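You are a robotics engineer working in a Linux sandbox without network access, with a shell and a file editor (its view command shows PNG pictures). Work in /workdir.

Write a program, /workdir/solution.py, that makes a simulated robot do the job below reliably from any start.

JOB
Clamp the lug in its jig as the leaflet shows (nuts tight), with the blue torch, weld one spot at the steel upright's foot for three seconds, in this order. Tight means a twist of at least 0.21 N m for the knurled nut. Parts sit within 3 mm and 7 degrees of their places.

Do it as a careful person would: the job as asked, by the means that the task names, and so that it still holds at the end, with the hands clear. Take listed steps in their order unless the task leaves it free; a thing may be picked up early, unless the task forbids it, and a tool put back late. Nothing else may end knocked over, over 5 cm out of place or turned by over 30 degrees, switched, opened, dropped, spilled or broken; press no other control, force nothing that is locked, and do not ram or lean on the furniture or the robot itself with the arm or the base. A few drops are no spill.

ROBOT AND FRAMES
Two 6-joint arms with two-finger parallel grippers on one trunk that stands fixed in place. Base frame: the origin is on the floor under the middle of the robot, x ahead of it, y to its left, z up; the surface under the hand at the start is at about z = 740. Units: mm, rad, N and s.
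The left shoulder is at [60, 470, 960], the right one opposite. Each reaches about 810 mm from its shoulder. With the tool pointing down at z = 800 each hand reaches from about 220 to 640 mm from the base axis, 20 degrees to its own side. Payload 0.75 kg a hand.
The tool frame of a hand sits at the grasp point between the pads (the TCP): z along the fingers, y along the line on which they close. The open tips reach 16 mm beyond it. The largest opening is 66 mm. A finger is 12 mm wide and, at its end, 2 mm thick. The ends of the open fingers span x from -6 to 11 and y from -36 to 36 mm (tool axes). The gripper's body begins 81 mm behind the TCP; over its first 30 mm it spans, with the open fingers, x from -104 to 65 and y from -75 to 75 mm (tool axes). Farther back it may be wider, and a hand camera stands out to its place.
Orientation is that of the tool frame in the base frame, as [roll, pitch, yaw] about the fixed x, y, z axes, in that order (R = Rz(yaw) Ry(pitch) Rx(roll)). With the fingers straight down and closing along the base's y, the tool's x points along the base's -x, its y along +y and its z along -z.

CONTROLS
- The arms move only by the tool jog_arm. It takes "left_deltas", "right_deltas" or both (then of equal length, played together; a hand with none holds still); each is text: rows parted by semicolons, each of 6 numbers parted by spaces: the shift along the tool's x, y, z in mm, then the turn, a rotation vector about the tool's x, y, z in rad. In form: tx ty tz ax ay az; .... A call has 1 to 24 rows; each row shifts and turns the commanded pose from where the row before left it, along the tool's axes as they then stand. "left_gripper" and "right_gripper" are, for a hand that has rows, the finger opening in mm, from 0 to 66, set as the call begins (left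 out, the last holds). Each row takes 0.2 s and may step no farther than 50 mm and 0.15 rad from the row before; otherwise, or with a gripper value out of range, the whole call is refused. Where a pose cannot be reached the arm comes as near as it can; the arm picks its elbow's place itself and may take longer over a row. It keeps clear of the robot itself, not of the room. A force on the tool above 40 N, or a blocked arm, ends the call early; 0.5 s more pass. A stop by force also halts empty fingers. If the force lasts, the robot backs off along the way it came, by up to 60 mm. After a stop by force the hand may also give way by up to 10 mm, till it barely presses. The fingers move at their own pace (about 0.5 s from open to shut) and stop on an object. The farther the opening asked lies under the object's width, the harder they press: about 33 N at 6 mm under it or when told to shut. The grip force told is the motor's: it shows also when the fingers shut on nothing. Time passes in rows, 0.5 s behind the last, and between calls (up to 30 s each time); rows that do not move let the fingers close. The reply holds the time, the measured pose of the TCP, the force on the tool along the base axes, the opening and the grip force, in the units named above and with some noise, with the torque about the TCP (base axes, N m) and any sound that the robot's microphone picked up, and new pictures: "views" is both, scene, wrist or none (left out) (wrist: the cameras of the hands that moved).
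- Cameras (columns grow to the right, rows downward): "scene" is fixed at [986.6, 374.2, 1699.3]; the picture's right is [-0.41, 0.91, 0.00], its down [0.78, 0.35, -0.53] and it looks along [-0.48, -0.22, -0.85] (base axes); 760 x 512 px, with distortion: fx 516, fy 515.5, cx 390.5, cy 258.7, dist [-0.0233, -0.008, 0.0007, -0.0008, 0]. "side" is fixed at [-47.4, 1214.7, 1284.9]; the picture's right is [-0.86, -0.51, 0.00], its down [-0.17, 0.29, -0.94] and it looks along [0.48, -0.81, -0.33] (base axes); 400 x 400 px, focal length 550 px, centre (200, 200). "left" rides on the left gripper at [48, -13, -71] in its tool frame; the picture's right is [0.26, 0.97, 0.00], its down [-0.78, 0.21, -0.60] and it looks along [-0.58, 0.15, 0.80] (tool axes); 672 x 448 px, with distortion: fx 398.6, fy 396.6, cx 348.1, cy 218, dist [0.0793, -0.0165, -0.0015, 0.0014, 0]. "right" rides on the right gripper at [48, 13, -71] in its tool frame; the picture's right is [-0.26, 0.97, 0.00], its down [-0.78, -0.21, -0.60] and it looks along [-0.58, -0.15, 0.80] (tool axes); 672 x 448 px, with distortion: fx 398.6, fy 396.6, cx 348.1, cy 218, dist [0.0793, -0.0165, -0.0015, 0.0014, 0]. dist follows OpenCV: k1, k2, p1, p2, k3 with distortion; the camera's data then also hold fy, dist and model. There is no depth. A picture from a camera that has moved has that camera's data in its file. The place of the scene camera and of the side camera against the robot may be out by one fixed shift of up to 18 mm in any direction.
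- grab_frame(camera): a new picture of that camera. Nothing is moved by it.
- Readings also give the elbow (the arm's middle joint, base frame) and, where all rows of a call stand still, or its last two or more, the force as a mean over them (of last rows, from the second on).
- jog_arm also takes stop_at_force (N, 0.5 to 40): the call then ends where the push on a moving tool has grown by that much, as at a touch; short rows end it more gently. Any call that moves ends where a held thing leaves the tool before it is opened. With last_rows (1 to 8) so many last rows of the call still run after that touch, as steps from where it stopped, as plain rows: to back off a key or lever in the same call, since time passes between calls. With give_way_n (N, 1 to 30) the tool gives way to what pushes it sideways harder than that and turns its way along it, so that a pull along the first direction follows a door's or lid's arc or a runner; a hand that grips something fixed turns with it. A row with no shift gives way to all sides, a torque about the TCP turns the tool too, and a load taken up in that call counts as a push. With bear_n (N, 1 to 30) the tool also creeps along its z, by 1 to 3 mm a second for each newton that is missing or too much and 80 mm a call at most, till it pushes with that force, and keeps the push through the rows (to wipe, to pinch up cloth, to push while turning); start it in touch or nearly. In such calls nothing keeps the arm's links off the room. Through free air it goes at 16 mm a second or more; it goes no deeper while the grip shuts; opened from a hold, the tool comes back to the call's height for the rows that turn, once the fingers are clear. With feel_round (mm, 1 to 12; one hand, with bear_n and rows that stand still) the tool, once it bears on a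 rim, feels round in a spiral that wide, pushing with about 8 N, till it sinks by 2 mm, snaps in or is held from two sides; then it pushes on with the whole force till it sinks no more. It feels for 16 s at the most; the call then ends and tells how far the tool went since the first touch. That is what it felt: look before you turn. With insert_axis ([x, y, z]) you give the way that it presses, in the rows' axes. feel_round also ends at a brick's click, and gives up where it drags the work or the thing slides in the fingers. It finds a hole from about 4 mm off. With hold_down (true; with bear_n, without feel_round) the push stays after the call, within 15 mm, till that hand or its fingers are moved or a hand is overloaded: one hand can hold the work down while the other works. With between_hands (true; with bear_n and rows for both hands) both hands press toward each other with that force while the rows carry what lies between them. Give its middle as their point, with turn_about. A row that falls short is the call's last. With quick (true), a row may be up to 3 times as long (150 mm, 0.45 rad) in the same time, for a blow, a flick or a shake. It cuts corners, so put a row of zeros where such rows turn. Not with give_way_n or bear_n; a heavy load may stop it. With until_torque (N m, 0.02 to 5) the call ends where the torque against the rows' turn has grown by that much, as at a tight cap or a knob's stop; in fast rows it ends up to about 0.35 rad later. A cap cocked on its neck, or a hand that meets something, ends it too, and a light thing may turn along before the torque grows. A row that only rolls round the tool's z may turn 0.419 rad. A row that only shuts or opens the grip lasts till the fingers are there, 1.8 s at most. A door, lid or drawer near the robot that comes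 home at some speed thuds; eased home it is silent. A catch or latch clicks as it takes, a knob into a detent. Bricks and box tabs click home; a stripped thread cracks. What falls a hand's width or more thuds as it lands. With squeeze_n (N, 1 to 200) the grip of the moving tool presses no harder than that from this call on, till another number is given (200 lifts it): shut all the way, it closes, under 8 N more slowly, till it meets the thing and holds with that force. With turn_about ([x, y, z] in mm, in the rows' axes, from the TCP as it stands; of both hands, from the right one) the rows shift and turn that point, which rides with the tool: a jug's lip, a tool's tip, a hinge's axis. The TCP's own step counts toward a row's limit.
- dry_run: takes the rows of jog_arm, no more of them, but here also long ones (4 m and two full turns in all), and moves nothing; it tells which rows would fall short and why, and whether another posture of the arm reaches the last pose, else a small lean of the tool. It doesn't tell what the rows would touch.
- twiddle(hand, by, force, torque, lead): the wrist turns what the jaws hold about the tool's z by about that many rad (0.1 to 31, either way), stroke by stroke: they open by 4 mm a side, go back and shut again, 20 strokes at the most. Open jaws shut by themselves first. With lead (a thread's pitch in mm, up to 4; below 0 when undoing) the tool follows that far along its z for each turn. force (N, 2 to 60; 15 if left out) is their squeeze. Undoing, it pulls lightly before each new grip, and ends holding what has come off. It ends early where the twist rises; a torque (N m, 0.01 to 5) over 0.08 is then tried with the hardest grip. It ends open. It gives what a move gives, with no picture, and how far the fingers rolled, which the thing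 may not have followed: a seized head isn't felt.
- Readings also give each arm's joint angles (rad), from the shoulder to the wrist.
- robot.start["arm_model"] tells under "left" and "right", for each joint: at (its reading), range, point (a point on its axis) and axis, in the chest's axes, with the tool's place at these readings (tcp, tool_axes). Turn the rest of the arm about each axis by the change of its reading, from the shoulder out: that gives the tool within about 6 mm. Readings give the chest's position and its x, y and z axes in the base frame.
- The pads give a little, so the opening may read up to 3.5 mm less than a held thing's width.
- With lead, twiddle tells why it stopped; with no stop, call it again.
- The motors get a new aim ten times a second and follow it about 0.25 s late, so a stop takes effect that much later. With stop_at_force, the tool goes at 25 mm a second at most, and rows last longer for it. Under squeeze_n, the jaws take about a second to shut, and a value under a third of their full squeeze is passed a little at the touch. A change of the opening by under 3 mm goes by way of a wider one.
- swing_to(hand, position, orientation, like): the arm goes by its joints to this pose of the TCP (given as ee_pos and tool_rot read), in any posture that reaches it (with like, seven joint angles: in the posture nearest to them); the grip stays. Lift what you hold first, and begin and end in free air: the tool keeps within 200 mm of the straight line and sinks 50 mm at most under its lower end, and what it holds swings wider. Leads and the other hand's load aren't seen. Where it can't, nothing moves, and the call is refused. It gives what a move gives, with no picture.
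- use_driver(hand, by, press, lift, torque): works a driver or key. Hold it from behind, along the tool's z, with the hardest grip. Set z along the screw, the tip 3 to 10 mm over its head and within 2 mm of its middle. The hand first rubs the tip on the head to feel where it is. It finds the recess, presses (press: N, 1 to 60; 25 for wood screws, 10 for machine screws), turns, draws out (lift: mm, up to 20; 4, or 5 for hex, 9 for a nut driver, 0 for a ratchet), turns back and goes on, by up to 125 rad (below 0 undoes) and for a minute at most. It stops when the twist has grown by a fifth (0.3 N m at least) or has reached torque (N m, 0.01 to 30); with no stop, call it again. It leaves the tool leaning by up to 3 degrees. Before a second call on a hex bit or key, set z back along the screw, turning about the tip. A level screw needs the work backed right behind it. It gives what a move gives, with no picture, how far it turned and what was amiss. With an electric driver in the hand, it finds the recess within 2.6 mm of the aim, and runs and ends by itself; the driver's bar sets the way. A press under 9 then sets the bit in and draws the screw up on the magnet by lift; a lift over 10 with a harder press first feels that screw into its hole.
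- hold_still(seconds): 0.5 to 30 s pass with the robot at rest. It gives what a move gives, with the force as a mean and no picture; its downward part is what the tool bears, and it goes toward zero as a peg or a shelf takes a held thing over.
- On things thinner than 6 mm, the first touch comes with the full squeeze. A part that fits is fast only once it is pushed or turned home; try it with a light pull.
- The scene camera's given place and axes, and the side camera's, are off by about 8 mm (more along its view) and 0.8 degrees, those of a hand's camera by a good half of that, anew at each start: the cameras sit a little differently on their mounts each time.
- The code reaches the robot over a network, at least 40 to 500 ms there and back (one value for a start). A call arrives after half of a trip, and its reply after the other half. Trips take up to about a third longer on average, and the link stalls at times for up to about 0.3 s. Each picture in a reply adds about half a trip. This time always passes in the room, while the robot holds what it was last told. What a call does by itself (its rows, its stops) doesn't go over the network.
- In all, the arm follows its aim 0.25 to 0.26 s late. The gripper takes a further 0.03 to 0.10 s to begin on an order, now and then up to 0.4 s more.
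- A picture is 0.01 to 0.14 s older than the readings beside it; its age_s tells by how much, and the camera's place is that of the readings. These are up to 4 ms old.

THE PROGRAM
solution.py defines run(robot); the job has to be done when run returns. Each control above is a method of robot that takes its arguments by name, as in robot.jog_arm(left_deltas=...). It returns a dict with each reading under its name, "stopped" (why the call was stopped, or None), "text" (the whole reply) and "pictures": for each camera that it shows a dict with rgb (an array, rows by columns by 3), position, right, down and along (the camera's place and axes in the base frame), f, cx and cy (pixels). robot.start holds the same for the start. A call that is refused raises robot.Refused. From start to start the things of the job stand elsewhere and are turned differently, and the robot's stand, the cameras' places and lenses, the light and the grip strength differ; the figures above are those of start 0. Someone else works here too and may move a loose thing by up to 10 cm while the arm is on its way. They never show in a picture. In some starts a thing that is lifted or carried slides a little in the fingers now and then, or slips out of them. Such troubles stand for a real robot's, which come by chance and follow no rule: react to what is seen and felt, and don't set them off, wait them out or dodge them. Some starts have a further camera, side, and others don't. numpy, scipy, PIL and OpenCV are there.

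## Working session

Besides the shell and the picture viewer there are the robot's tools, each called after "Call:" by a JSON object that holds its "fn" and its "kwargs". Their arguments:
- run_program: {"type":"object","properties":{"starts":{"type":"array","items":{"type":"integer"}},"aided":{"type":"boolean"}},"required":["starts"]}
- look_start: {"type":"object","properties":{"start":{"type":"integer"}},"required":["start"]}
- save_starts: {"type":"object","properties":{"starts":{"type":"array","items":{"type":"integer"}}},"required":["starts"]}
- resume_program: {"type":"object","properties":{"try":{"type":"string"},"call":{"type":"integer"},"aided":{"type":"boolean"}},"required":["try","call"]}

Start 0 reads:
time: 0.0
left_ee_pos: [374.1, 186.5, 1000.7]
left_tool_rot: [3.126, -0.016, 3.139]
left_force: [0.2, 0.6, -0.1]
left_moment: [0.03, 0.03, -0.02]
left_finger_gap: 65.9
left_finger_force: 0.0
left_joint angles: [0.735, 0.241, 0.0, 1.452, 0.0, 1.47, 0.731]
left_elbow: [155.9, 382.8, 1237.0]
right_ee_pos: [279.4, -72.6, 1045.5]
right_tool_rot: [-3.123, -0.009, -3.138]
right_force: [0.5, -0.2, 0.3]
right_moment: [0.0, 0.03, -0.01]
right_finger_gap: 65.9
right_finger_force: 0.0
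right_joint angles: [1.066, 0.351, 0.0, 1.14, 0.0, 1.672, 1.063]
right_elbow: [136.9, -331.0, 1221.1]
chest position: [0.2, 0.0, 959.9]
chest axes: [[1.0, 0.0, 0.0], [0.0, 1.0, 0.0], [0.0, 0.0, 1.0]]
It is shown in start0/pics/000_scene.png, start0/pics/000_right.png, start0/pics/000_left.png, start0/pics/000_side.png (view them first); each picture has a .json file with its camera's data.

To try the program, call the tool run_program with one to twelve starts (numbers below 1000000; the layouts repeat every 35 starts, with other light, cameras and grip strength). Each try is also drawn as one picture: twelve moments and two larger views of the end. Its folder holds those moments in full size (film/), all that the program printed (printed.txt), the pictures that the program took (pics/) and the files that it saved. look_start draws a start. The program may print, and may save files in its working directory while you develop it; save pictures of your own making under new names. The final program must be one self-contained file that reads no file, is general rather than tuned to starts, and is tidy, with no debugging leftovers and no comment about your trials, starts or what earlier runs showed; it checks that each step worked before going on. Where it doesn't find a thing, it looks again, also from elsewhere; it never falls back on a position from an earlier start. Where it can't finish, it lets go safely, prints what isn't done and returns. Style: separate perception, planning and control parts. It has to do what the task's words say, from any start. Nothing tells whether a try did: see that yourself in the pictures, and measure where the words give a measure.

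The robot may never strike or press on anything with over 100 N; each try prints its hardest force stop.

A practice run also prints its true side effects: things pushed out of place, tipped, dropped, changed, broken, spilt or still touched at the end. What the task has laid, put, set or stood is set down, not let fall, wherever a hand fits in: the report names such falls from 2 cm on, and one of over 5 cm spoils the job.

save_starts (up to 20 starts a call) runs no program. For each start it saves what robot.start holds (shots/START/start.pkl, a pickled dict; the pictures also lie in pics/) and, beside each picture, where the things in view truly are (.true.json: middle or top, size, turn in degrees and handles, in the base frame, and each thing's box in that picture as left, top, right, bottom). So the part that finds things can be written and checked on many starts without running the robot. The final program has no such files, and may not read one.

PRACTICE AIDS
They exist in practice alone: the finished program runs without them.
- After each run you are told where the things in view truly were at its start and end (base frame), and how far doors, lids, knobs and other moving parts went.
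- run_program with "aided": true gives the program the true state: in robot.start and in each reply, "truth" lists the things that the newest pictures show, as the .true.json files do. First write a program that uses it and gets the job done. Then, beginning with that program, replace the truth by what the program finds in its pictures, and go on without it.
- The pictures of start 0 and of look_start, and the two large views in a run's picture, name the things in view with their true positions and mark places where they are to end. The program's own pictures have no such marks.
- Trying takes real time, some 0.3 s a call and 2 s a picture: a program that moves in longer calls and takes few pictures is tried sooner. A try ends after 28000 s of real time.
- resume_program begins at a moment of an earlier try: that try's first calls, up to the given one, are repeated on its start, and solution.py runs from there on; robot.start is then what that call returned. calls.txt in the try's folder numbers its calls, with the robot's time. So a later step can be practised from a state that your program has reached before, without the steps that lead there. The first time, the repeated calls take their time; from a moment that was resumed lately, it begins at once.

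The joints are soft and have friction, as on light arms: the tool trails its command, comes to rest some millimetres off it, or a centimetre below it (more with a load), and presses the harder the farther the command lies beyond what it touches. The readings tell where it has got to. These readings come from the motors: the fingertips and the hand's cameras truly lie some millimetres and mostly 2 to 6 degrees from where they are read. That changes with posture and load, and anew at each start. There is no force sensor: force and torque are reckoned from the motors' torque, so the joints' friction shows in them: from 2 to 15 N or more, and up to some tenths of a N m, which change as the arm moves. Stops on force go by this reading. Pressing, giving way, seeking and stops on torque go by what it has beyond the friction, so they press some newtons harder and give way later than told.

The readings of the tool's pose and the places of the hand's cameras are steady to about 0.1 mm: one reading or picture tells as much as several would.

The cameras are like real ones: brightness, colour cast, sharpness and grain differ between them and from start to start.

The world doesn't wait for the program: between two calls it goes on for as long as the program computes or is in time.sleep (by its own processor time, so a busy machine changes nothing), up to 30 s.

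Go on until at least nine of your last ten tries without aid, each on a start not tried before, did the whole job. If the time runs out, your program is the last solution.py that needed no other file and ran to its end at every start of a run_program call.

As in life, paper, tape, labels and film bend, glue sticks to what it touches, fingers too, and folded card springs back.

```bash
cd /workdir; ls -laR . | head -100; nproc; free -g; python3 -V
```

```text
.:
total 16
drwxr-xr-x  4 agent agent 4096 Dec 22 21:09 .
drwxr-xr-x 22 root  root  4096 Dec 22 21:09 ..
drwxr-xr-x  2 agent agent 4096 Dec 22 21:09 pics
drwxr-xr-x  3 agent agent 4096 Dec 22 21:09 start0

./pics:
total 8
drwxr-xr-x 2 agent agent 4096 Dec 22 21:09 .
drwxr-xr-x 4 agent agent 4096 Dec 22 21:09 ..

./start0:
total 12
drwxr-xr-x 3 agent agent 4096 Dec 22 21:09 .
drwxr-xr-x 4 agent agent 4096 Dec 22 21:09 ..
drwxr-xr-x 2 agent agent 4096 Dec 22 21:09 pics

./start0/pics:
total 1588
drwxr-xr-x 2 agent agent   4096 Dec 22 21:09 .
drwxr-xr-x 3 agent agent   4096 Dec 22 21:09 ..
-rw-r--r-- 1 agent agent    275 Jan  1  1970 000_left.json
-rw-r--r-- 1 agent agent 426490 Jan  1  1970 000_left.png
-rw-r--r-- 1 agent agent    277 Jan  1  1970 000_right.json
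-rw-r--r-- 1 agent agent 336218 Jan  1  1970 000_right.png
-rw-r--r-- 1 agent agent    273 Jan  1  1970 000_scene.json
-rw-r--r-- 1 agent agent 600992 Jan  1  1970 000_scene.png
-rw-r--r-- 1 agent agent    198 Jan  1  1970 000_side.json
-rw-r--r-- 1 agent agent 229201 Jan  1  1970 000_side.png
2
               total        used        free      shared  buff/cache   available
Mem:               3           0           3           0           0           3
Swap:              0           0           0
Python 3.13.15
```

View /workdir/start0/pics/000_scene.png

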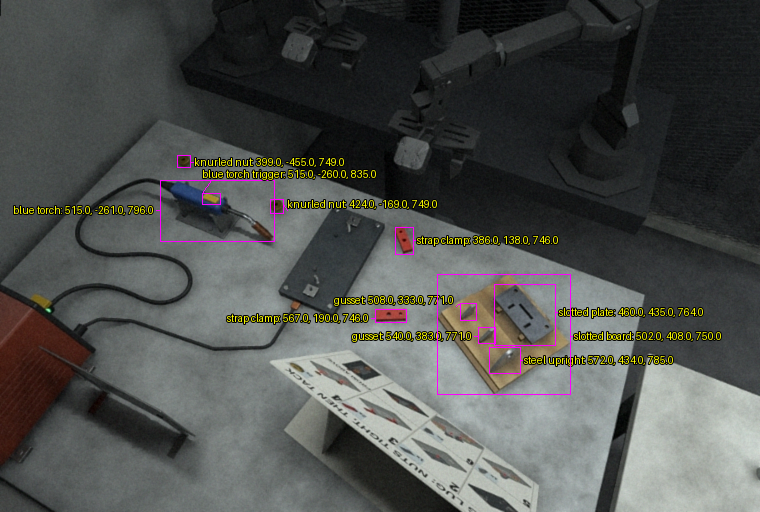

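View /workdir/start0/pics/000_right.png

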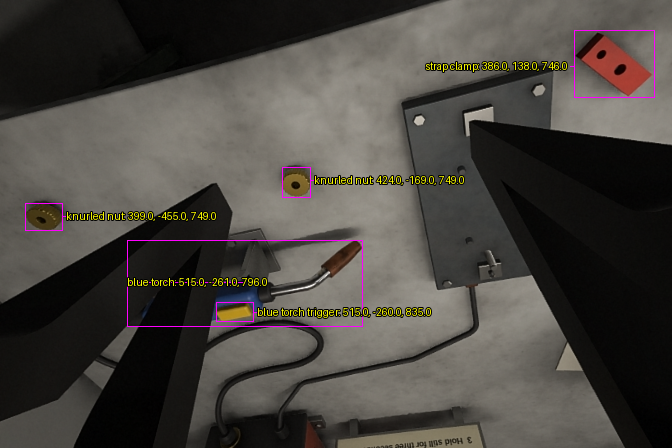

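View /workdir/start0/pics/000_left.png

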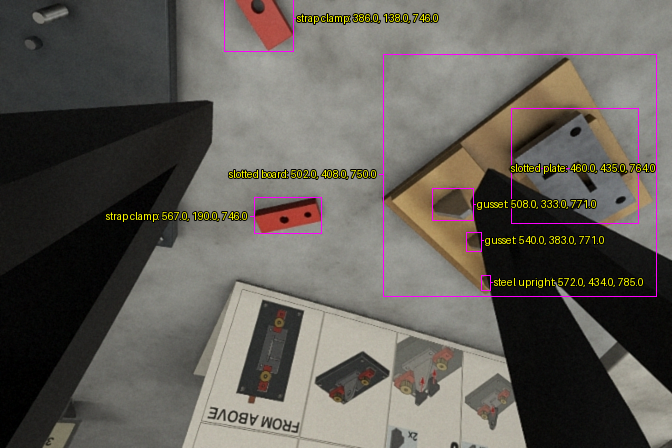

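View /workdir/start0/pics/000_side.png

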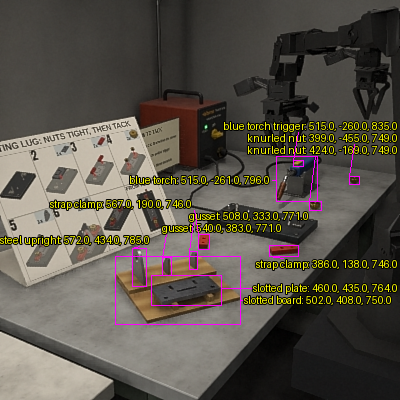

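Call:
{"fn": "save_starts", "kwargs": {"starts": [0,1,2,3,4,5,6,7,8,9,10,11,12,13,14,15,16,17,18,19]}}

```text
shots/0: start.pkl, pics/000_scene.true.json, pics/000_right.true.json, pics/000_left.true.json, pics/000_side.true.json
shots/1: start.pkl, pics/000_scene.true.json, pics/000_right.true.json, pics/000_left.true.json, pics/000_side.true.json
shots/2: start.pkl, pics/000_scene.true.json, pics/000_right.true.json, pics/000_left.true.json, pics/000_side.true.json
shots/3: start.pkl, pics/000_scene.true.json, pics/000_right.true.json, pics/000_left.true.json, pics/000_side.true.json
shots/4: start.pkl, pics/000_scene.true.json, pics/000_right.true.json, pics/000_left.true.json, pics/000_side.true.json
shots/5: start.pkl, pics/000_scene.true.json, pics/000_right.true.json, pics/000_left.true.json, pics/000_side.true.json
shots/6: start.pkl, pics/000_scene.true.json, pics/000_right.true.json, pics/000_left.true.json, pics/000_side.true.json
shots/7: start.pkl, pics/000_scene.true.json, pics/000_right.true.json, pics/000_left.true.json, pics/000_side.true.json
shots/8: start.pkl, pics/000_scene.true.json, pics/000_right.true.json, pics/000_left.true.json, pics/000_side.true.json
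shots/9: start.pkl, pics/000_scene.true.json, pics/000_right.true.json, pics/000_left.true.json, pics/000_side.true.json
shots/10: start.pkl, pics/000_scene.true.json, pics/000_right.true.json, pics/000_left.true.json, pics/000_side.true.json
shots/11: start.pkl, pics/000_scene.true.json, pics/000_right.true.json, pics/000_left.true.json, pics/000_side.true.json
shots/12: start.pkl, pics/000_scene.true.json, pics/000_right.true.json, pics/000_left.true.json, pics/000_side.true.json
shots/13: start.pkl, pics/000_scene.true.json, pics/000_right.true.json, pics/000_left.true.json, pics/000_side.true.json
shots/14: start.pkl, pics/000_scene.true.json, pics/000_right.true.json, pics/000_left.true.json, pics/000_side.true.json
shots/15: start.pkl, pics/000_scene.true.json, pics/000_right.true.json, pics/000_left.true.json, pics/000_side.true.json
shots/16: start.pkl, pics/000_scene.true.json, pics/000_right.true.json, pics/000_left.true.json, pics/000_side.true.json
shots/17: start.pkl, pics/000_scene.true.json, pics/000_right.true.json, pics/000_left.true.json, pics/000_side.true.json
shots/18: start.pkl, pics/000_scene.true.json, pics/000_right.true.json, pics/000_left.true.json, pics/000_side.true.json
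shots/19: start.pkl, pics/000_scene.true.json, pics/000_right.true.json, pics/000_left.true.json, pics/000_side.true.json
```

```bash
cd /workdir; for f in start0/pics/*.json; do echo $f; cat $f; echo; done; pip list 2>/dev/null
```

```text
start0/pics/000_left.json
{"position": [328.1, 172.3, 1071.6], "right": [-0.2546, 0.9668, 0.0188], "down": [0.7847, 0.1953, 0.5883], "along": [0.5651, 0.1646, -0.8085], "f": 398.6, "cx": 348.1, "cy": 218.0, "fy": 396.6, "dist": [0.0793, -0.0165, -0.0015, 0.0014, 0], "model": "radial", "age_s": 0.095}
start0/pics/000_right.json
{"position": [232.0, -58.4, 1116.1], "right": [0.2523, 0.9675, -0.0196], "down": [0.7817, -0.1919, 0.5933], "along": [0.5703, -0.1651, -0.8047], "f": 398.6, "cx": 348.1, "cy": 218.0, "fy": 396.6, "dist": [0.0793, -0.0165, -0.0015, 0.0014, 0], "model": "radial", "age_s": 0.114}
start0/pics/000_scene.json
{"position": [986.6, 374.2, 1699.3], "right": [-0.4095, 0.9123, 0.0], "down": [0.775, 0.3479, -0.5276], "along": [-0.4813, -0.2161, -0.8495], "f": 516.0, "cx": 390.5, "cy": 258.7, "fy": 515.5, "dist": [-0.0233, -0.008, 0.0007, -0.0008, 0], "model": "radial", "age_s": 0.11}
start0/pics/000_side.json
{"position": [-47.4, 1214.7, 1284.9], "right": [-0.8583, -0.5131, 0.0], "down": [-0.1708, 0.2858, -0.9429], "along": [0.4838, -0.8094, -0.3329], "f": 549.5, "cx": 200.0, "cy": 200.0, "age_s": 0.105}
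```

Call:
{"fn": "save_starts", "kwargs": {"starts": [20,21,22,23,24,25,26,27,28,29,30,31,32,33,34]}}

```text
shots/20: start.pkl, pics/000_scene.true.json, pics/000_right.true.json, pics/000_left.true.json, pics/000_side.true.json
shots/21: start.pkl, pics/000_scene.true.json, pics/000_right.true.json, pics/000_left.true.json, pics/000_side.true.json
shots/22: start.pkl, pics/000_scene.true.json, pics/000_right.true.json, pics/000_left.true.json, pics/000_side.true.json
shots/23: start.pkl, pics/000_scene.true.json, pics/000_right.true.json, pics/000_left.true.json, pics/000_side.true.json
shots/24: start.pkl, pics/000_scene.true.json, pics/000_right.true.json, pics/000_left.true.json, pics/000_side.true.json
shots/25: start.pkl, pics/000_scene.true.json, pics/000_right.true.json, pics/000_left.true.json, pics/000_side.true.json
shots/26: start.pkl, pics/000_scene.true.json, pics/000_right.true.json, pics/000_left.true.json, pics/000_side.true.json
shots/27: start.pkl, pics/000_scene.true.json, pics/000_right.true.json, pics/000_left.true.json, pics/000_side.true.json
shots/28: start.pkl, pics/000_scene.true.json, pics/000_right.true.json, pics/000_left.true.json, pics/000_side.true.json
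shots/29: start.pkl, pics/000_scene.true.json, pics/000_right.true.json, pics/000_left.true.json, pics/000_side.true.json
shots/30: start.pkl, pics/000_scene.true.json, pics/000_right.true.json, pics/000_left.true.json, pics/000_side.true.json
shots/31: start.pkl, pics/000_scene.true.json, pics/000_right.true.json, pics/000_left.true.json, pics/000_side.true.json
shots/32: start.pkl, pics/000_scene.true.json, pics/000_right.true.json, pics/000_left.true.json, pics/000_side.true.json
shots/33: start.pkl, pics/000_scene.true.json, pics/000_right.true.json, pics/000_left.true.json, pics/000_side.true.json
shots/34: start.pkl, pics/000_scene.true.json, pics/000_right.true.json, pics/000_left.true.json, pics/000_side.true.json
```

View /workdir/tmp/sc0.png

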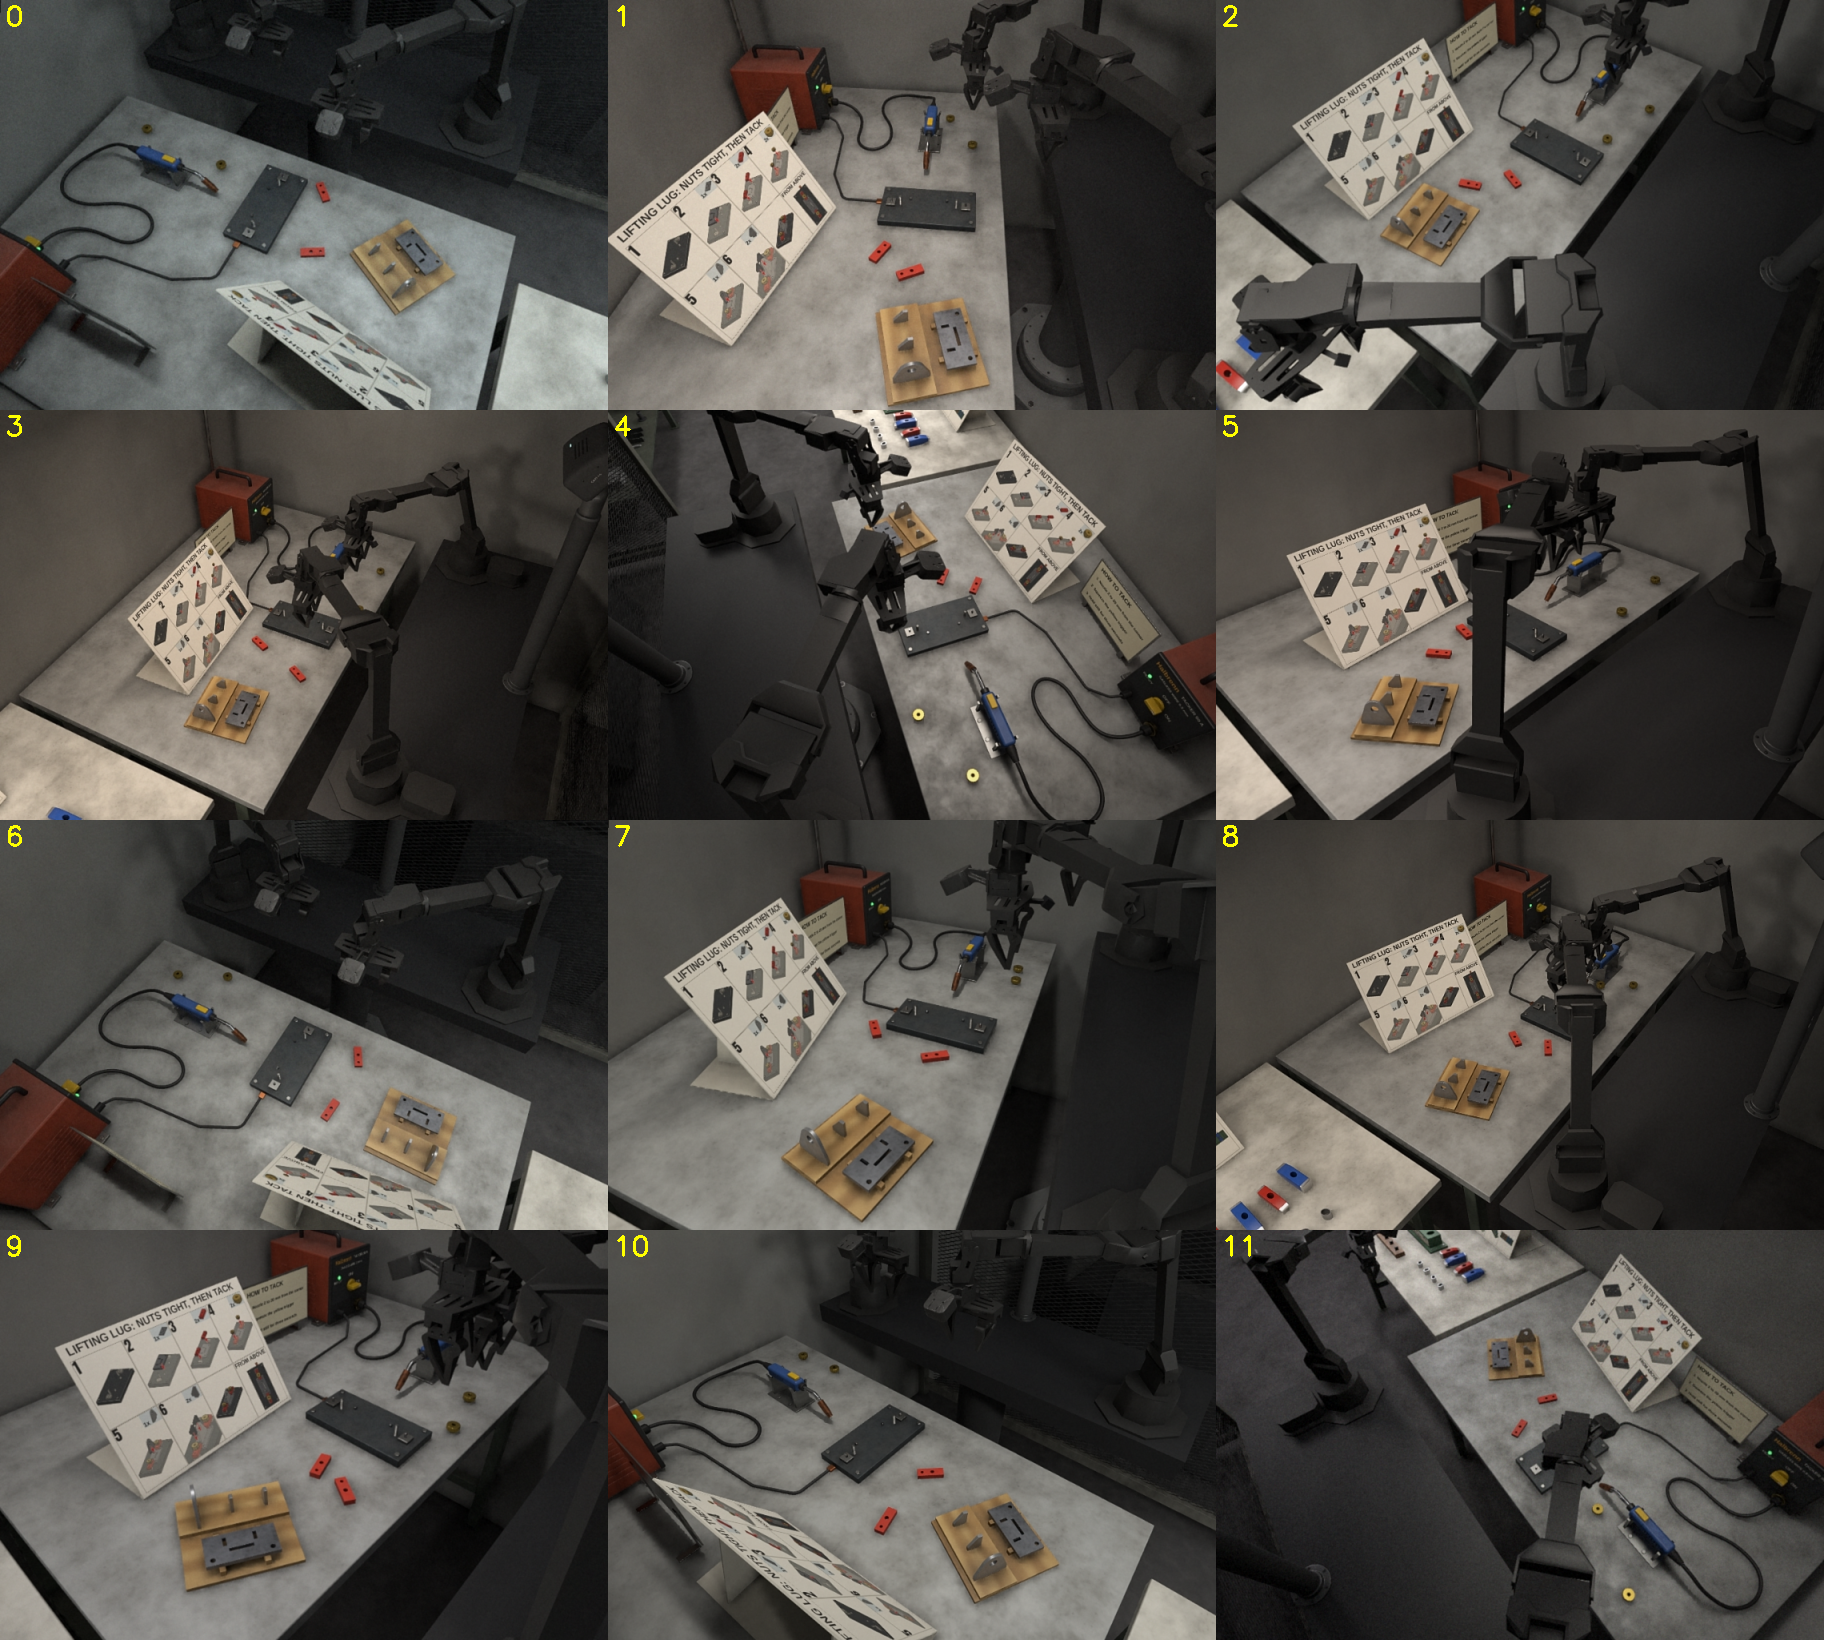

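View /workdir/tmp/sc1.png

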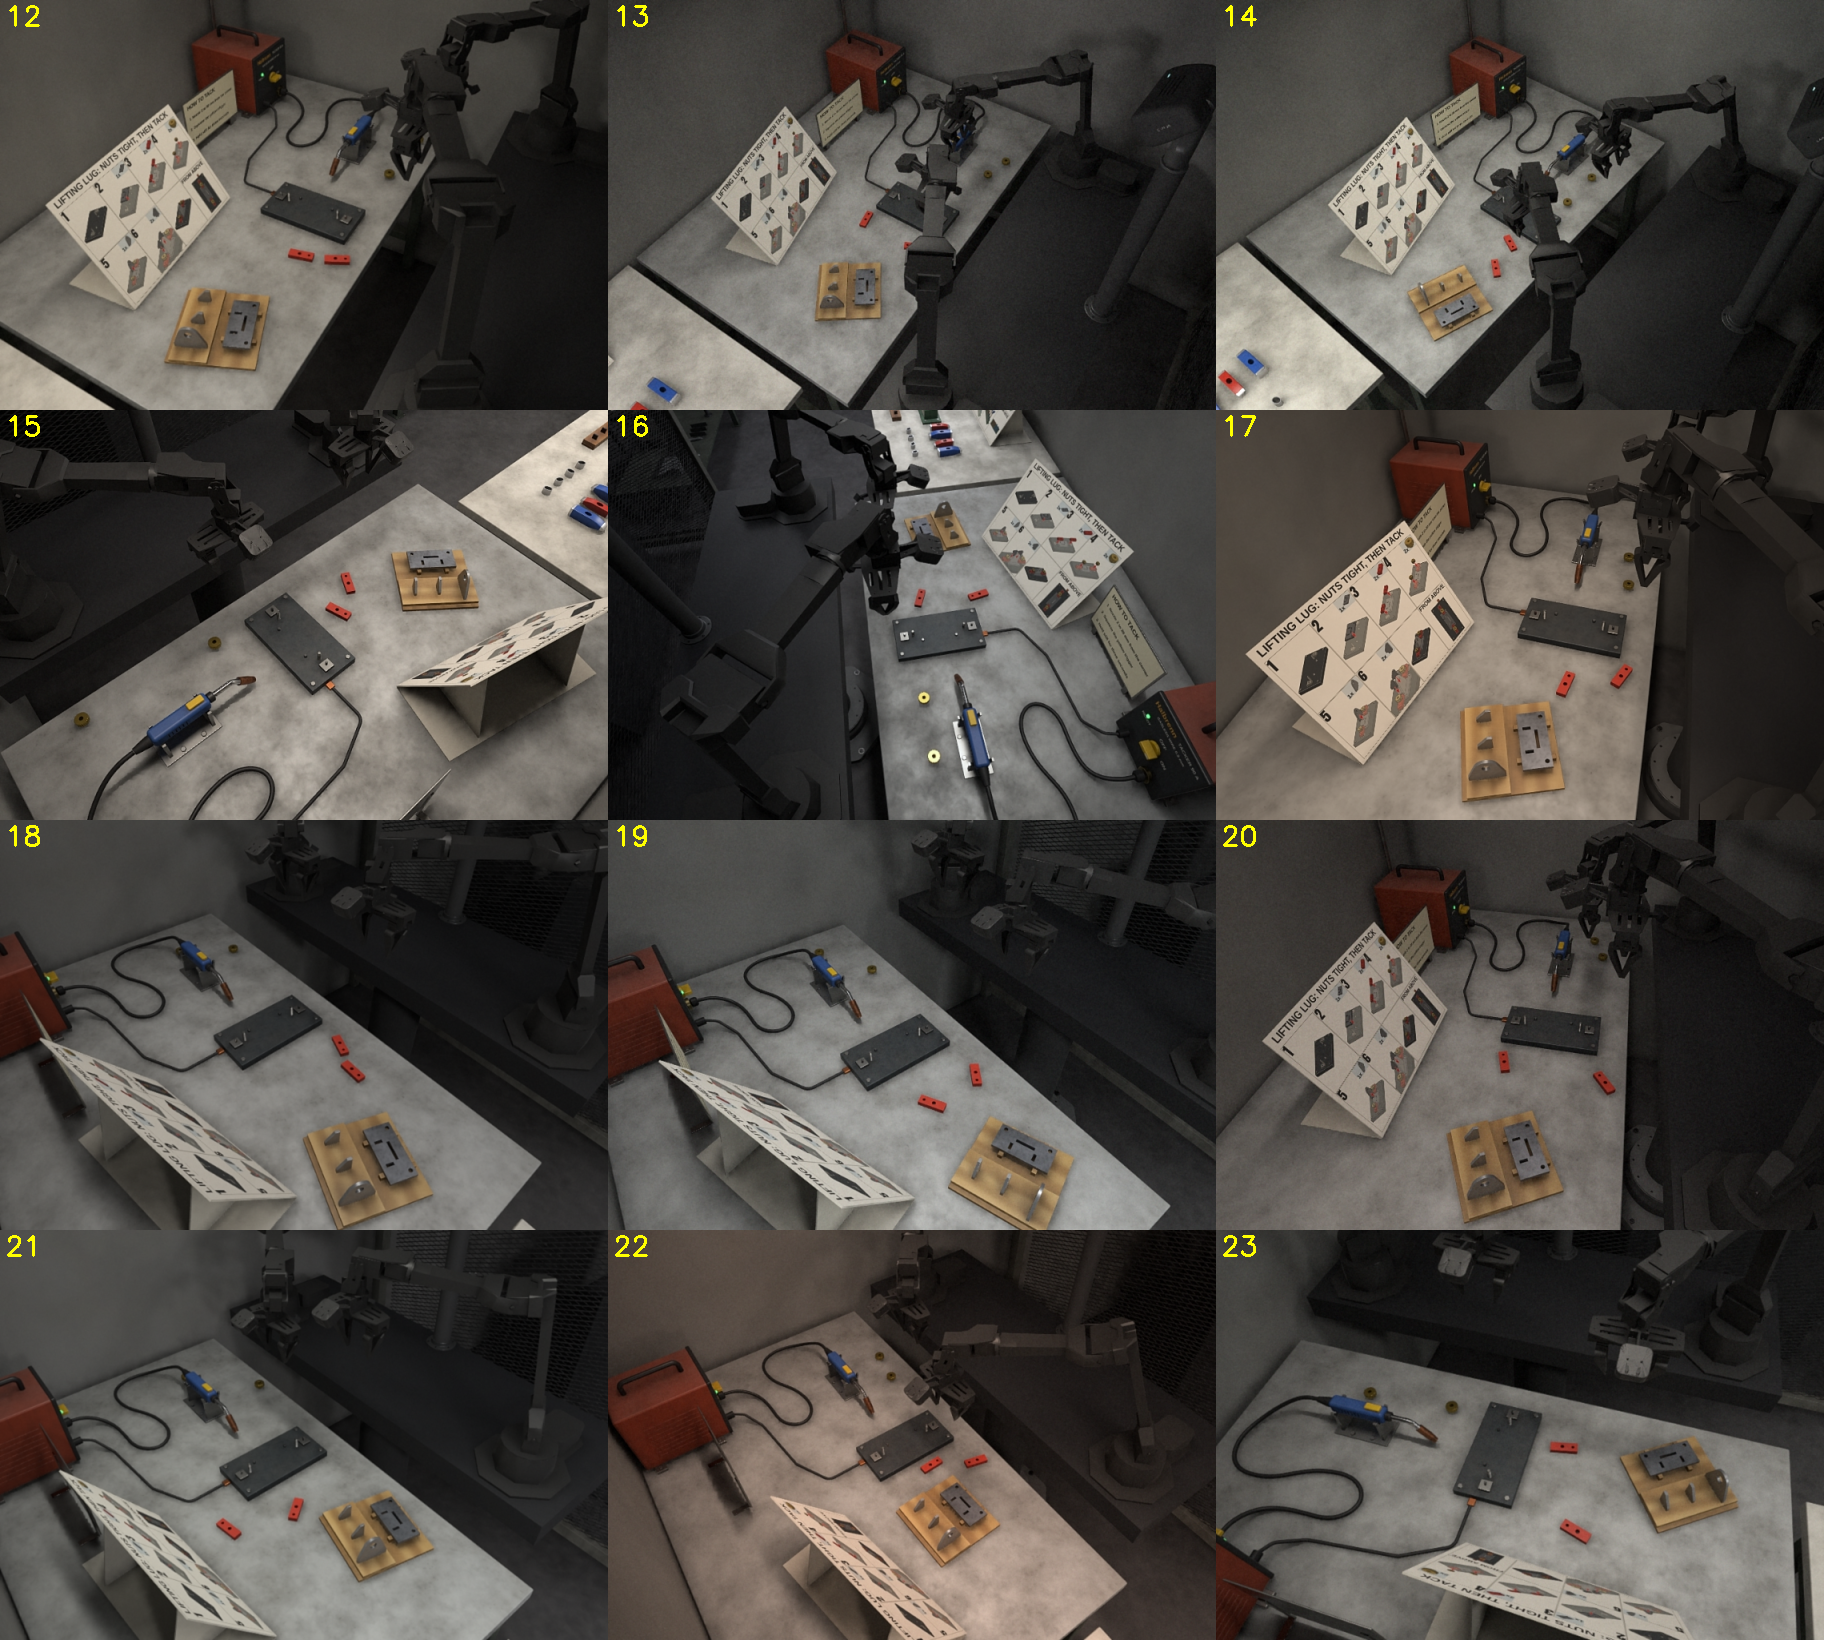

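```bash
cd /workdir; python3 - <<'E'
import json,pickle, numpy as np
np.set_printoptions(precision=3,suppress=True)
from scipy.spatial.transform import Rotation as Ro
for s in range(35):
    d=pickle.load(open(f'/workdir/shots/{s}/start.pkl','rb'))
    out=[s]
    for h in('left','right'):
        R=Ro.from_euler('xyz',d[h+'_tool_rot']).as_matrix(); p=np.array(d[h+'_ee_pos']); c=d['pictures'][h]
        out+=[p.round(0),np.round(d[h+'_tool_rot'],2)]
        if s<5: out+=[(R.T@(c['position']-p)).round(1),R.T@c['along'],R.T@c['right']]
    out+=[c['f'],c['rgb'].shape[:2],d['arm_model']['left']['point'][1]]
    print(*out)
E
```

```text
0 [ 374.  186. 1001.] [ 3.13 -0.02  3.14] [ 47.1 -13.2 -70.4] [-0.578  0.154  0.802] [0.257 0.966 0.   ] [ 279.  -73. 1046.] [-3.12 -0.01 -3.14] [ 48.   13.1 -70.4] [-0.577 -0.152  0.803] [-0.256  0.967 -0.001] 398.6 (448, 672) [60.0, 470.0, 0.0]
1 [ 274.   93. 1055.] [ 3.12 -0.01  3.14] [ 48.8 -11.7 -70.2] [-0.577  0.154  0.802] [ 0.257  0.966 -0.001] [ 400. -201.  989.] [-3.13 -0.02 -3.14] [ 48.4  12.2 -70.9] [-0.577 -0.152  0.803] [-0.255  0.967  0.   ] 398.6 (448, 672) [60.0, 470.0, 0.0]
2 [ 337.  706. 1082.] [-3.12 -0.02 -3.14] [ 46.9 -11.9 -70.3] [-0.576  0.153  0.803] [ 0.257  0.966 -0.   ] [ 321. -146. 1056.] [-3.13 -0.01 -3.14] [ 48.3  12.9 -70.4] [-0.576 -0.154  0.803] [-0.256  0.967  0.001] 398.6 (448, 672) [60.0, 470.0, 0.0]
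3 [ 366.  202. 1041.] [ 3.13 -0.01  3.14] [ 48.8 -13.4 -70.2] [-0.578  0.154  0.801] [ 0.257  0.967 -0.001] [ 338.  -98. 1022.] [-3.12 -0.01 -3.14] [ 47.7  12.9 -70.6] [-0.579 -0.151  0.801] [-0.256  0.967 -0.003] 398.6 (448, 672) [60.0, 470.0, 0.0]
4 [ 369.  197. 1024.] [ 3.13 -0.02  3.14] [ 46.7 -11.3 -67.4] [-0.577  0.154  0.802] [ 0.255  0.967 -0.002] [ 326. -136. 1060.] [-3.12 -0.01 -3.14] [ 48.   12.5 -70.4] [-0.577 -0.151  0.803] [-0.256  0.967 -0.002] 398.6 (448, 672) [60.0, 470.0, 0.0]
5 [ 262.  122. 1081.] [ 3.13 -0.01  3.14] [ 334. -112. 1027.] [-3.13 -0.01 -3.14] 398.6 (448, 672) [60.0, 470.0, 0.0]
6 [ 327.  136. 1014.] [ 3.13 -0.01  3.14] [ 273.  -96. 1053.] [-3.12 -0.01 -3.14] 398.6 (448, 672) [60.0, 470.0, 0.0]
7 [ 332.  122. 1045.] [ 3.13 -0.01  3.14] [ 264. -117. 1086.] [-3.12 -0.01 -3.14] 398.6 (448, 672) [60.0, 470.0, 0.0]
8 [ 342.   86. 1023.] [ 3.12 -0.01  3.14] [ 386. -155.  965.] [-3.13 -0.02 -3.14] 398.6 (448, 672) [60.0, 470.0, 0.0]
9 [ 310.  171. 1057.] [ 3.13 -0.01  3.14] [346. -64. 964.] [-3.12 -0.01 -3.14] 398.6 (448, 672) [60.0, 470.0, 0.0]
10 [ 337.  108. 1017.] [ 3.12 -0.01  3.14] [ 312. -166. 1049.] [-3.13 -0.01 -3.14] 398.6 (448, 672) [60.0, 470.0, 0.0]
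11 [ 316.  726. 1005.] [-3.12 -0.02 -3.14] [ 384. -162.  965.] [-3.13 -0.02 -3.14] 398.6 (448, 672) [60.0, 470.0, 0.0]
12 [ 261.  128. 1085.] [ 3.12 -0.01  3.14] [ 270. -103. 1070.] [-3.13 -0.01 -3.13] 398.6 (448, 672) [60.0, 470.0, 0.0]
13 [ 271.  101. 1061.] [ 3.12 -0.01  3.14] [ 371. -193. 1015.] [-3.13 -0.02 -3.14] 398.6 (448, 672) [60.0, 470.0, 0.0]
14 [ 345.  237. 1040.] [ 3.13 -0.02  3.14] [ 280.  -66. 1049.] [-3.12 -0.01 -3.14] 398.6 (448, 672) [60.0, 470.0, 0.0]
15 [ 360.  213. 1050.] [ 3.13 -0.02  3.14] [ 336. -105.  991.] [-3.13 -0.01 -3.14] 398.6 (448, 672) [60.0, 470.0, 0.0]
16 [ 335.  114. 1021.] [ 3.13 -0.01  3.14] [ 313. -164. 1072.] [-3.13 -0.01 -3.14] 398.6 (448, 672) [60.0, 470.0, 0.0]
17 [ 311.  170. 1090.] [ 3.13 -0.01  3.14] [ 276.  -86. 1056.] [-3.12 -0.01 -3.14] 398.6 (448, 672) [60.0, 470.0, 0.0]
18 [ 324.  142. 1019.] [ 3.12 -0.01  3.14] [ 332. -122. 1044.] [-3.12 -0.01 -3.14] 398.6 (448, 672) [60.0, 470.0, 0.0]
19 [ 343.   84. 1030.] [ 3.12 -0.01  3.14] [ 307. -176. 1083.] [-3.13 -0.01 -3.14] 398.6 (448, 672) [60.0, 470.0, 0.0]
20 [ 311.  171. 1085.] [ 3.13 -0.01  3.14] [ 384. -161.  965.] [-3.13 -0.02 -3.14] 398.6 (448, 672) [60.0, 470.0, 0.0]
21 [ 265.  118. 1068.] [ 3.12 -0.01  3.14] [339. -94. 987.] [-3.12 -0.01 -3.14] 398.6 (448, 672) [60.0, 470.0, 0.0]
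22 [395. 135. 965.] [ 3.13 -0.02  3.14] [ 329. -128.  999.] [-3.13 -0.01 -3.14] 398.6 (448, 672) [60.0, 470.0, 0.0]
23 [ 386.  248. 1018.] [ 3.13 -0.02  3.14] [ 282.  -59. 1047.] [-3.12 -0.01 -3.14] 398.6 (448, 672) [60.0, 470.0, 0.0]
24 [ 308.  174. 1055.] [ 3.13 -0.01  3.14] [ 264. -118. 1086.] [-3.12 -0.01 -3.14] 398.6 (448, 672) [60.0, 470.0, 0.0]
25 [388. 285. 989.] [ 3.13 -0.02  3.14] [ 284.  -46. 1047.] [-3.12 -0.01 -3.14] 398.6 (448, 672) [60.0, 470.0, 0.0]
26 [ 327.  136. 1011.] [ 3.12 -0.01  3.14] [ 332. -119. 1047.] [-3.12 -0.01 -3.14] 398.6 (448, 672) [60.0, 470.0, 0.0]
27 [ 367.  200. 1004.] [ 3.13 -0.02  3.14] [ 264. -118. 1078.] [-3.12 -0.01 -3.14] 398.6 (448, 672) [60.0, 470.0, 0.0]
28 [ 434.  302. 1004.] [ 3.13 -0.02  3.14] [ 271. -102. 1073.] [-3.12 -0.01 -3.14] 398.6 (448, 672) [60.0, 470.0, 0.0]
29 [ 401.  243. 1016.] [ 3.13 -0.02  3.14] [ 341.  -90. 1005.] [-3.12 -0.01 -3.14] 398.6 (448, 672) [60.0, 470.0, 0.0]
30 [ 326.  137. 1048.] [ 3.12 -0.02  3.14] [ 330. -125.  998.] [-3.12 -0.01 -3.14] 398.6 (448, 672) [60.0, 470.0, 0.0]
31 [333. 118. 992.] [ 3.12 -0.01  3.14] [ 359. -212. 1034.] [-3.13 -0.02 -3.14] 398.6 (448, 672) [60.0, 470.0, 0.0]
32 [322. 720. 983.] [-3.12 -0.02 -3.14] [ 374. -185. 1013.] [-3.13 -0.02 -3.14] 398.6 (448, 672) [60.0, 470.0, 0.0]
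33 [ 364.  206. 1045.] [ 3.13 -0.02  3.14] [342. -84. 965.] [-3.12 -0.01 -3.14] 398.6 (448, 672) [60.0, 470.0, 0.0]
34 [ 392.  267. 1051.] [ 3.13 -0.02  3.14] [ 334. -113.  997.] [-3.12 -0.01 -3.14] 398.6 (448, 672) [60.0, 470.0, 0.0]
```

```bash
cd /workdir; python3 - <<'E'
import cv2, numpy as np
a=cv2.imread('shots/9/pics/000_scene.png')[40:340,50:450]
b=cv2.imread('shots/16/pics/000_scene.png')[180:480,560:760]
a=cv2.resize(a,None,fx=3,fy=3,interpolation=cv2.INTER_CUBIC);b=cv2.resize(b,None,fx=3,fy=3,interpolation=cv2.INTER_CUBIC)
cv2.imwrite('tmp/a.png',np.hstack([a,b]))
E
python3 - <<'E'
import json,glob
seen={}
for f in sorted(glob.glob('/workdir/shots/*/pics/*.true.json')):
    for t in json.load(open(f))['things']:
        seen.setdefault(t['name'],[]).append((f,t))
for k,v in seen.items(): print(k,len(v),v[0], set(tuple(x[1].get('size',[])) for x in v))
E
```

```text
slotted plate 140 ('/workdir/shots/0/pics/000_left.true.json', {'name': 'slotted plate', 'centre': [460.0, 435.0, 764.0], 'size': [120.0, 58.0, 8.0], 'yaw': -123.0, 'tilt': 0, 'foot_top_z': [760.0, 768.0], 'box': [511, 108, 638, 223]}) {(120.0, 58.0, 8.0)}
steel upright 140 ('/workdir/shots/0/pics/000_left.true.json', {'name': 'steel upright', 'centre': [572.0, 434.0, 785.0], 'size': [70.0, 6.0, 72.0], 'yaw': -33.0, 'tilt': 0, 'foot_top_z': [749.0, 821.0], 'box': [481, 275, 490, 290]}) {(70.0, 6.0, 72.0)}
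gusset 280 ('/workdir/shots/0/pics/000_left.true.json', {'name': 'gusset', 'centre': [540.0, 383.0, 771.0], 'size': [6.0, 30.0, 44.0], 'yaw': -123.0, 'tilt': 0, 'foot_top_z': [749.0, 793.0], 'box': [466, 232, 481, 251]}) {(6.0, 30.0, 44.0)}
strap clamp 280 ('/workdir/shots/0/pics/000_left.true.json', {'name': 'strap clamp', 'centre': [386.0, 138.0, 746.0], 'size': [62.0, 22.0, 12.0], 'yaw': -137.0, 'tilt': 0, 'foot_top_z': [740.0, 752.0], 'box': [224, -17, 293, 51]}) {(62.0, 22.0, 12.0)}
knurled nut 280 ('/workdir/shots/0/pics/000_left.true.json', {'name': 'knurled nut', 'centre': [424.0, -169.0, 749.0], 'size': [30.0, 30.0, 18.0], 'yaw': -5.0, 'tilt': 0, 'foot_top_z': [740.0, 758.0]}) {(30.0, 30.0, 18.0)}
blue torch 140 ('/workdir/shots/0/pics/000_left.true.json', {'name': 'blue torch', 'centre': [515.0, -261.0, 796.0], 'size': [283.0, 32.0, 72.0], 'yaw': -90.0, 'tilt': 0, 'foot_top_z': [760.0, 832.0], 'handles': [[515.0, -314.0, 816.0]]}) {(283.0, 32.0, 72.0)}
slotted board 112 ('/workdir/shots/0/pics/000_left.true.json', {'name': 'slotted board', 'centre': [502.0, 408.0, 750.0], 'size': [190.0, 190.0, 20.0], 'yaw': -123.0, 'tilt': 0, 'foot_top_z': [740.0, 760.0], 'box': [383, 54, 656, 296]}) {(190.0, 190.0, 20.0)}
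blue torch trigger 140 ('/workdir/shots/0/pics/000_left.true.json', {'name': 'blue torch trigger', 'centre': [515.0, -260.0, 835.0], 'handles': [[515.0, -260.0, 840.0]], 'moves': 'slides', 'axis': [0.0, 0.0, -1.0], 'now': -0.0, 'shut_open': [0.0, 5.0]}) {()}
blue torch hose 8 ('/workdir/shots/1/pics/000_left.true.json', {'name': 'blue torch hose', 'centre': [669.0, -461.0, 756.0], 'corners': [[515.0, -453.0, 816.0], [603.0, -617.0, 748.0], [849.0, -490.0, 780.0], [704.0, -278.0, 745.0]], 'top_z': 816.0}) {()}
leaflet 12 ('/workdir/shots/22/pics/000_left.true.json', {'name': 'leaflet', 'centre': [758.0, 344.0, 873.0], 'size': [420.0, 193.0, 265.0], 'yaw': -80.0, 'tilt': 0, 'foot_top_z': [740.0, 1005.0], 'box': [218, 305, 630, 457]}) {(420.0, 193.0, 265.0)}
```

View /workdir/tmp/a.png

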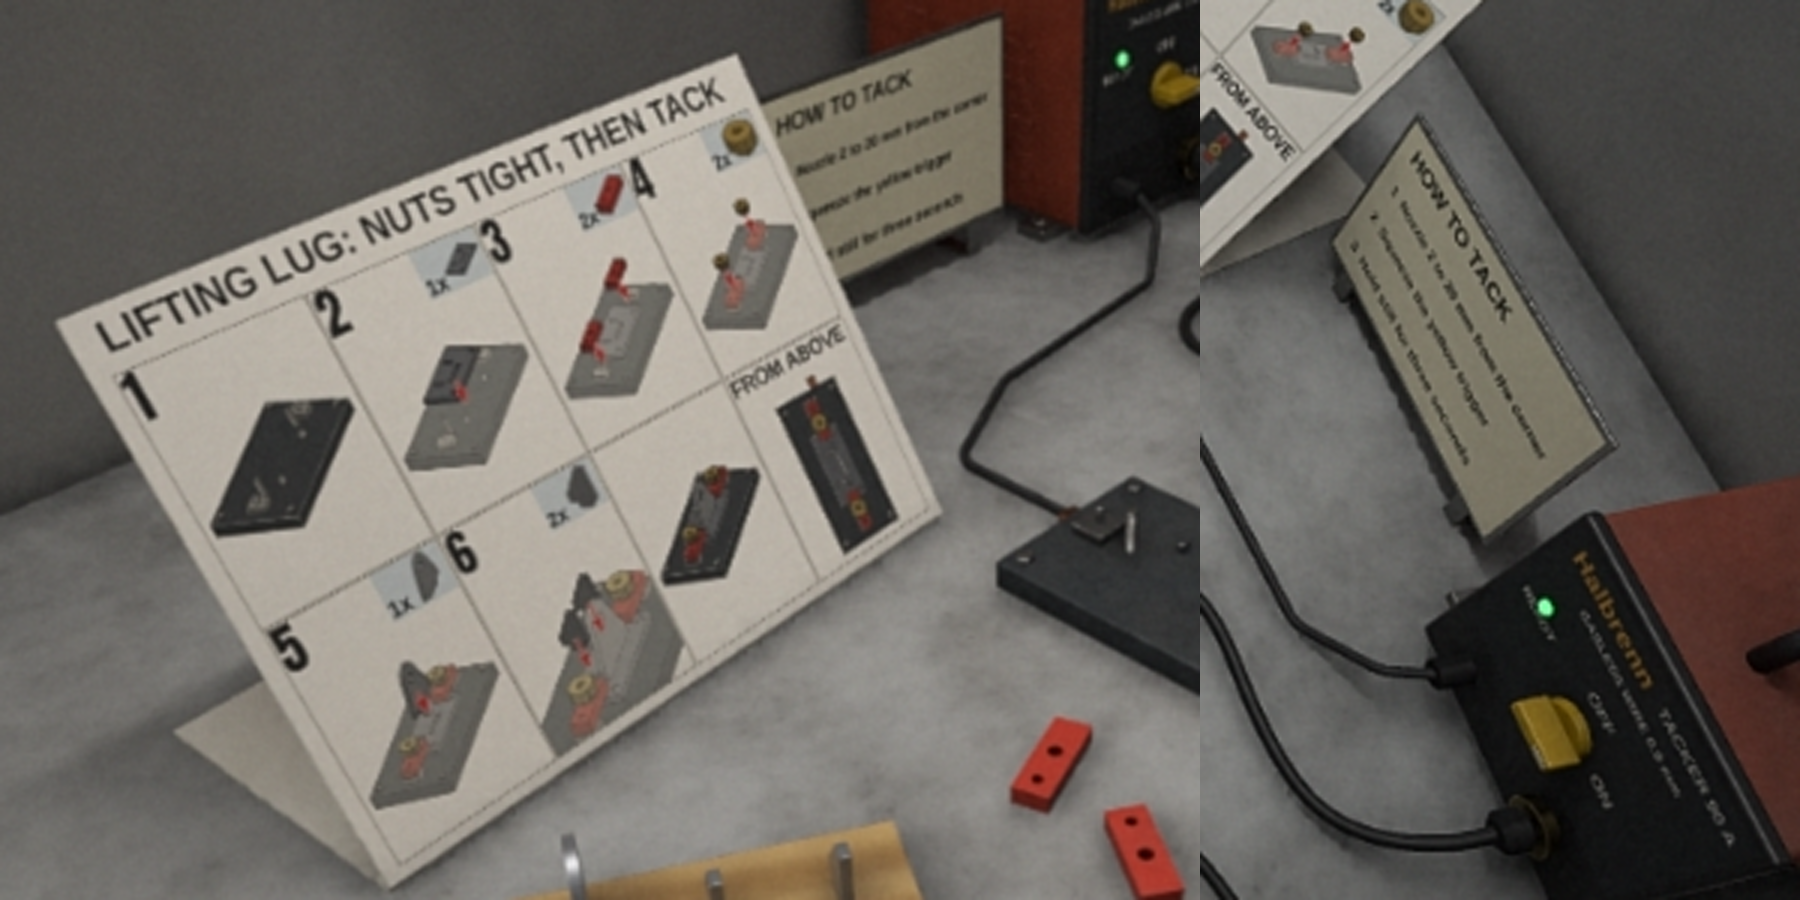

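Call:
{"fn": "look_start", "kwargs": {"start": 9}}

```text
time: 0.0
left_ee_pos: [310.1, 171.0, 1057.2]
left_tool_rot: [3.126, -0.014, 3.14]
left_force: [-0.1, -1.1, 0.1]
left_moment: [0.0, 0.03, 0.0]
left_finger_gap: 66.0
left_finger_force: 0.1
left_joint angles: [0.874, 0.117, 0.0, 1.435, 0.0, 1.613, 0.871]
left_elbow: [119.9, 397.9, 1251.0]
right_ee_pos: [345.5, -64.3, 964.3]
right_tool_rot: [-3.122, -0.014, -3.135]
right_force: [0.9, -0.5, 0.1]
right_moment: [0.02, 0.02, 0.0]
right_finger_gap: 66.0
right_finger_force: 0.0
right_joint angles: [0.956, 0.525, 0.0, 1.131, 0.002, 1.508, 0.949]
right_elbow: [176.0, -304.9, 1190.0]
chest position: [-0.1, -0.1, 960.1]
chest axes: [[1.0, 0.0, 0.0], [0.0, 1.0, 0.0], [0.0, 0.0, 1.0]]
pictures: runs/003_start9/pics/000_scene.png, runs/003_start9/pics/000_right.png, runs/003_start9/pics/000_left.png, runs/003_start9/pics/000_side.png
```

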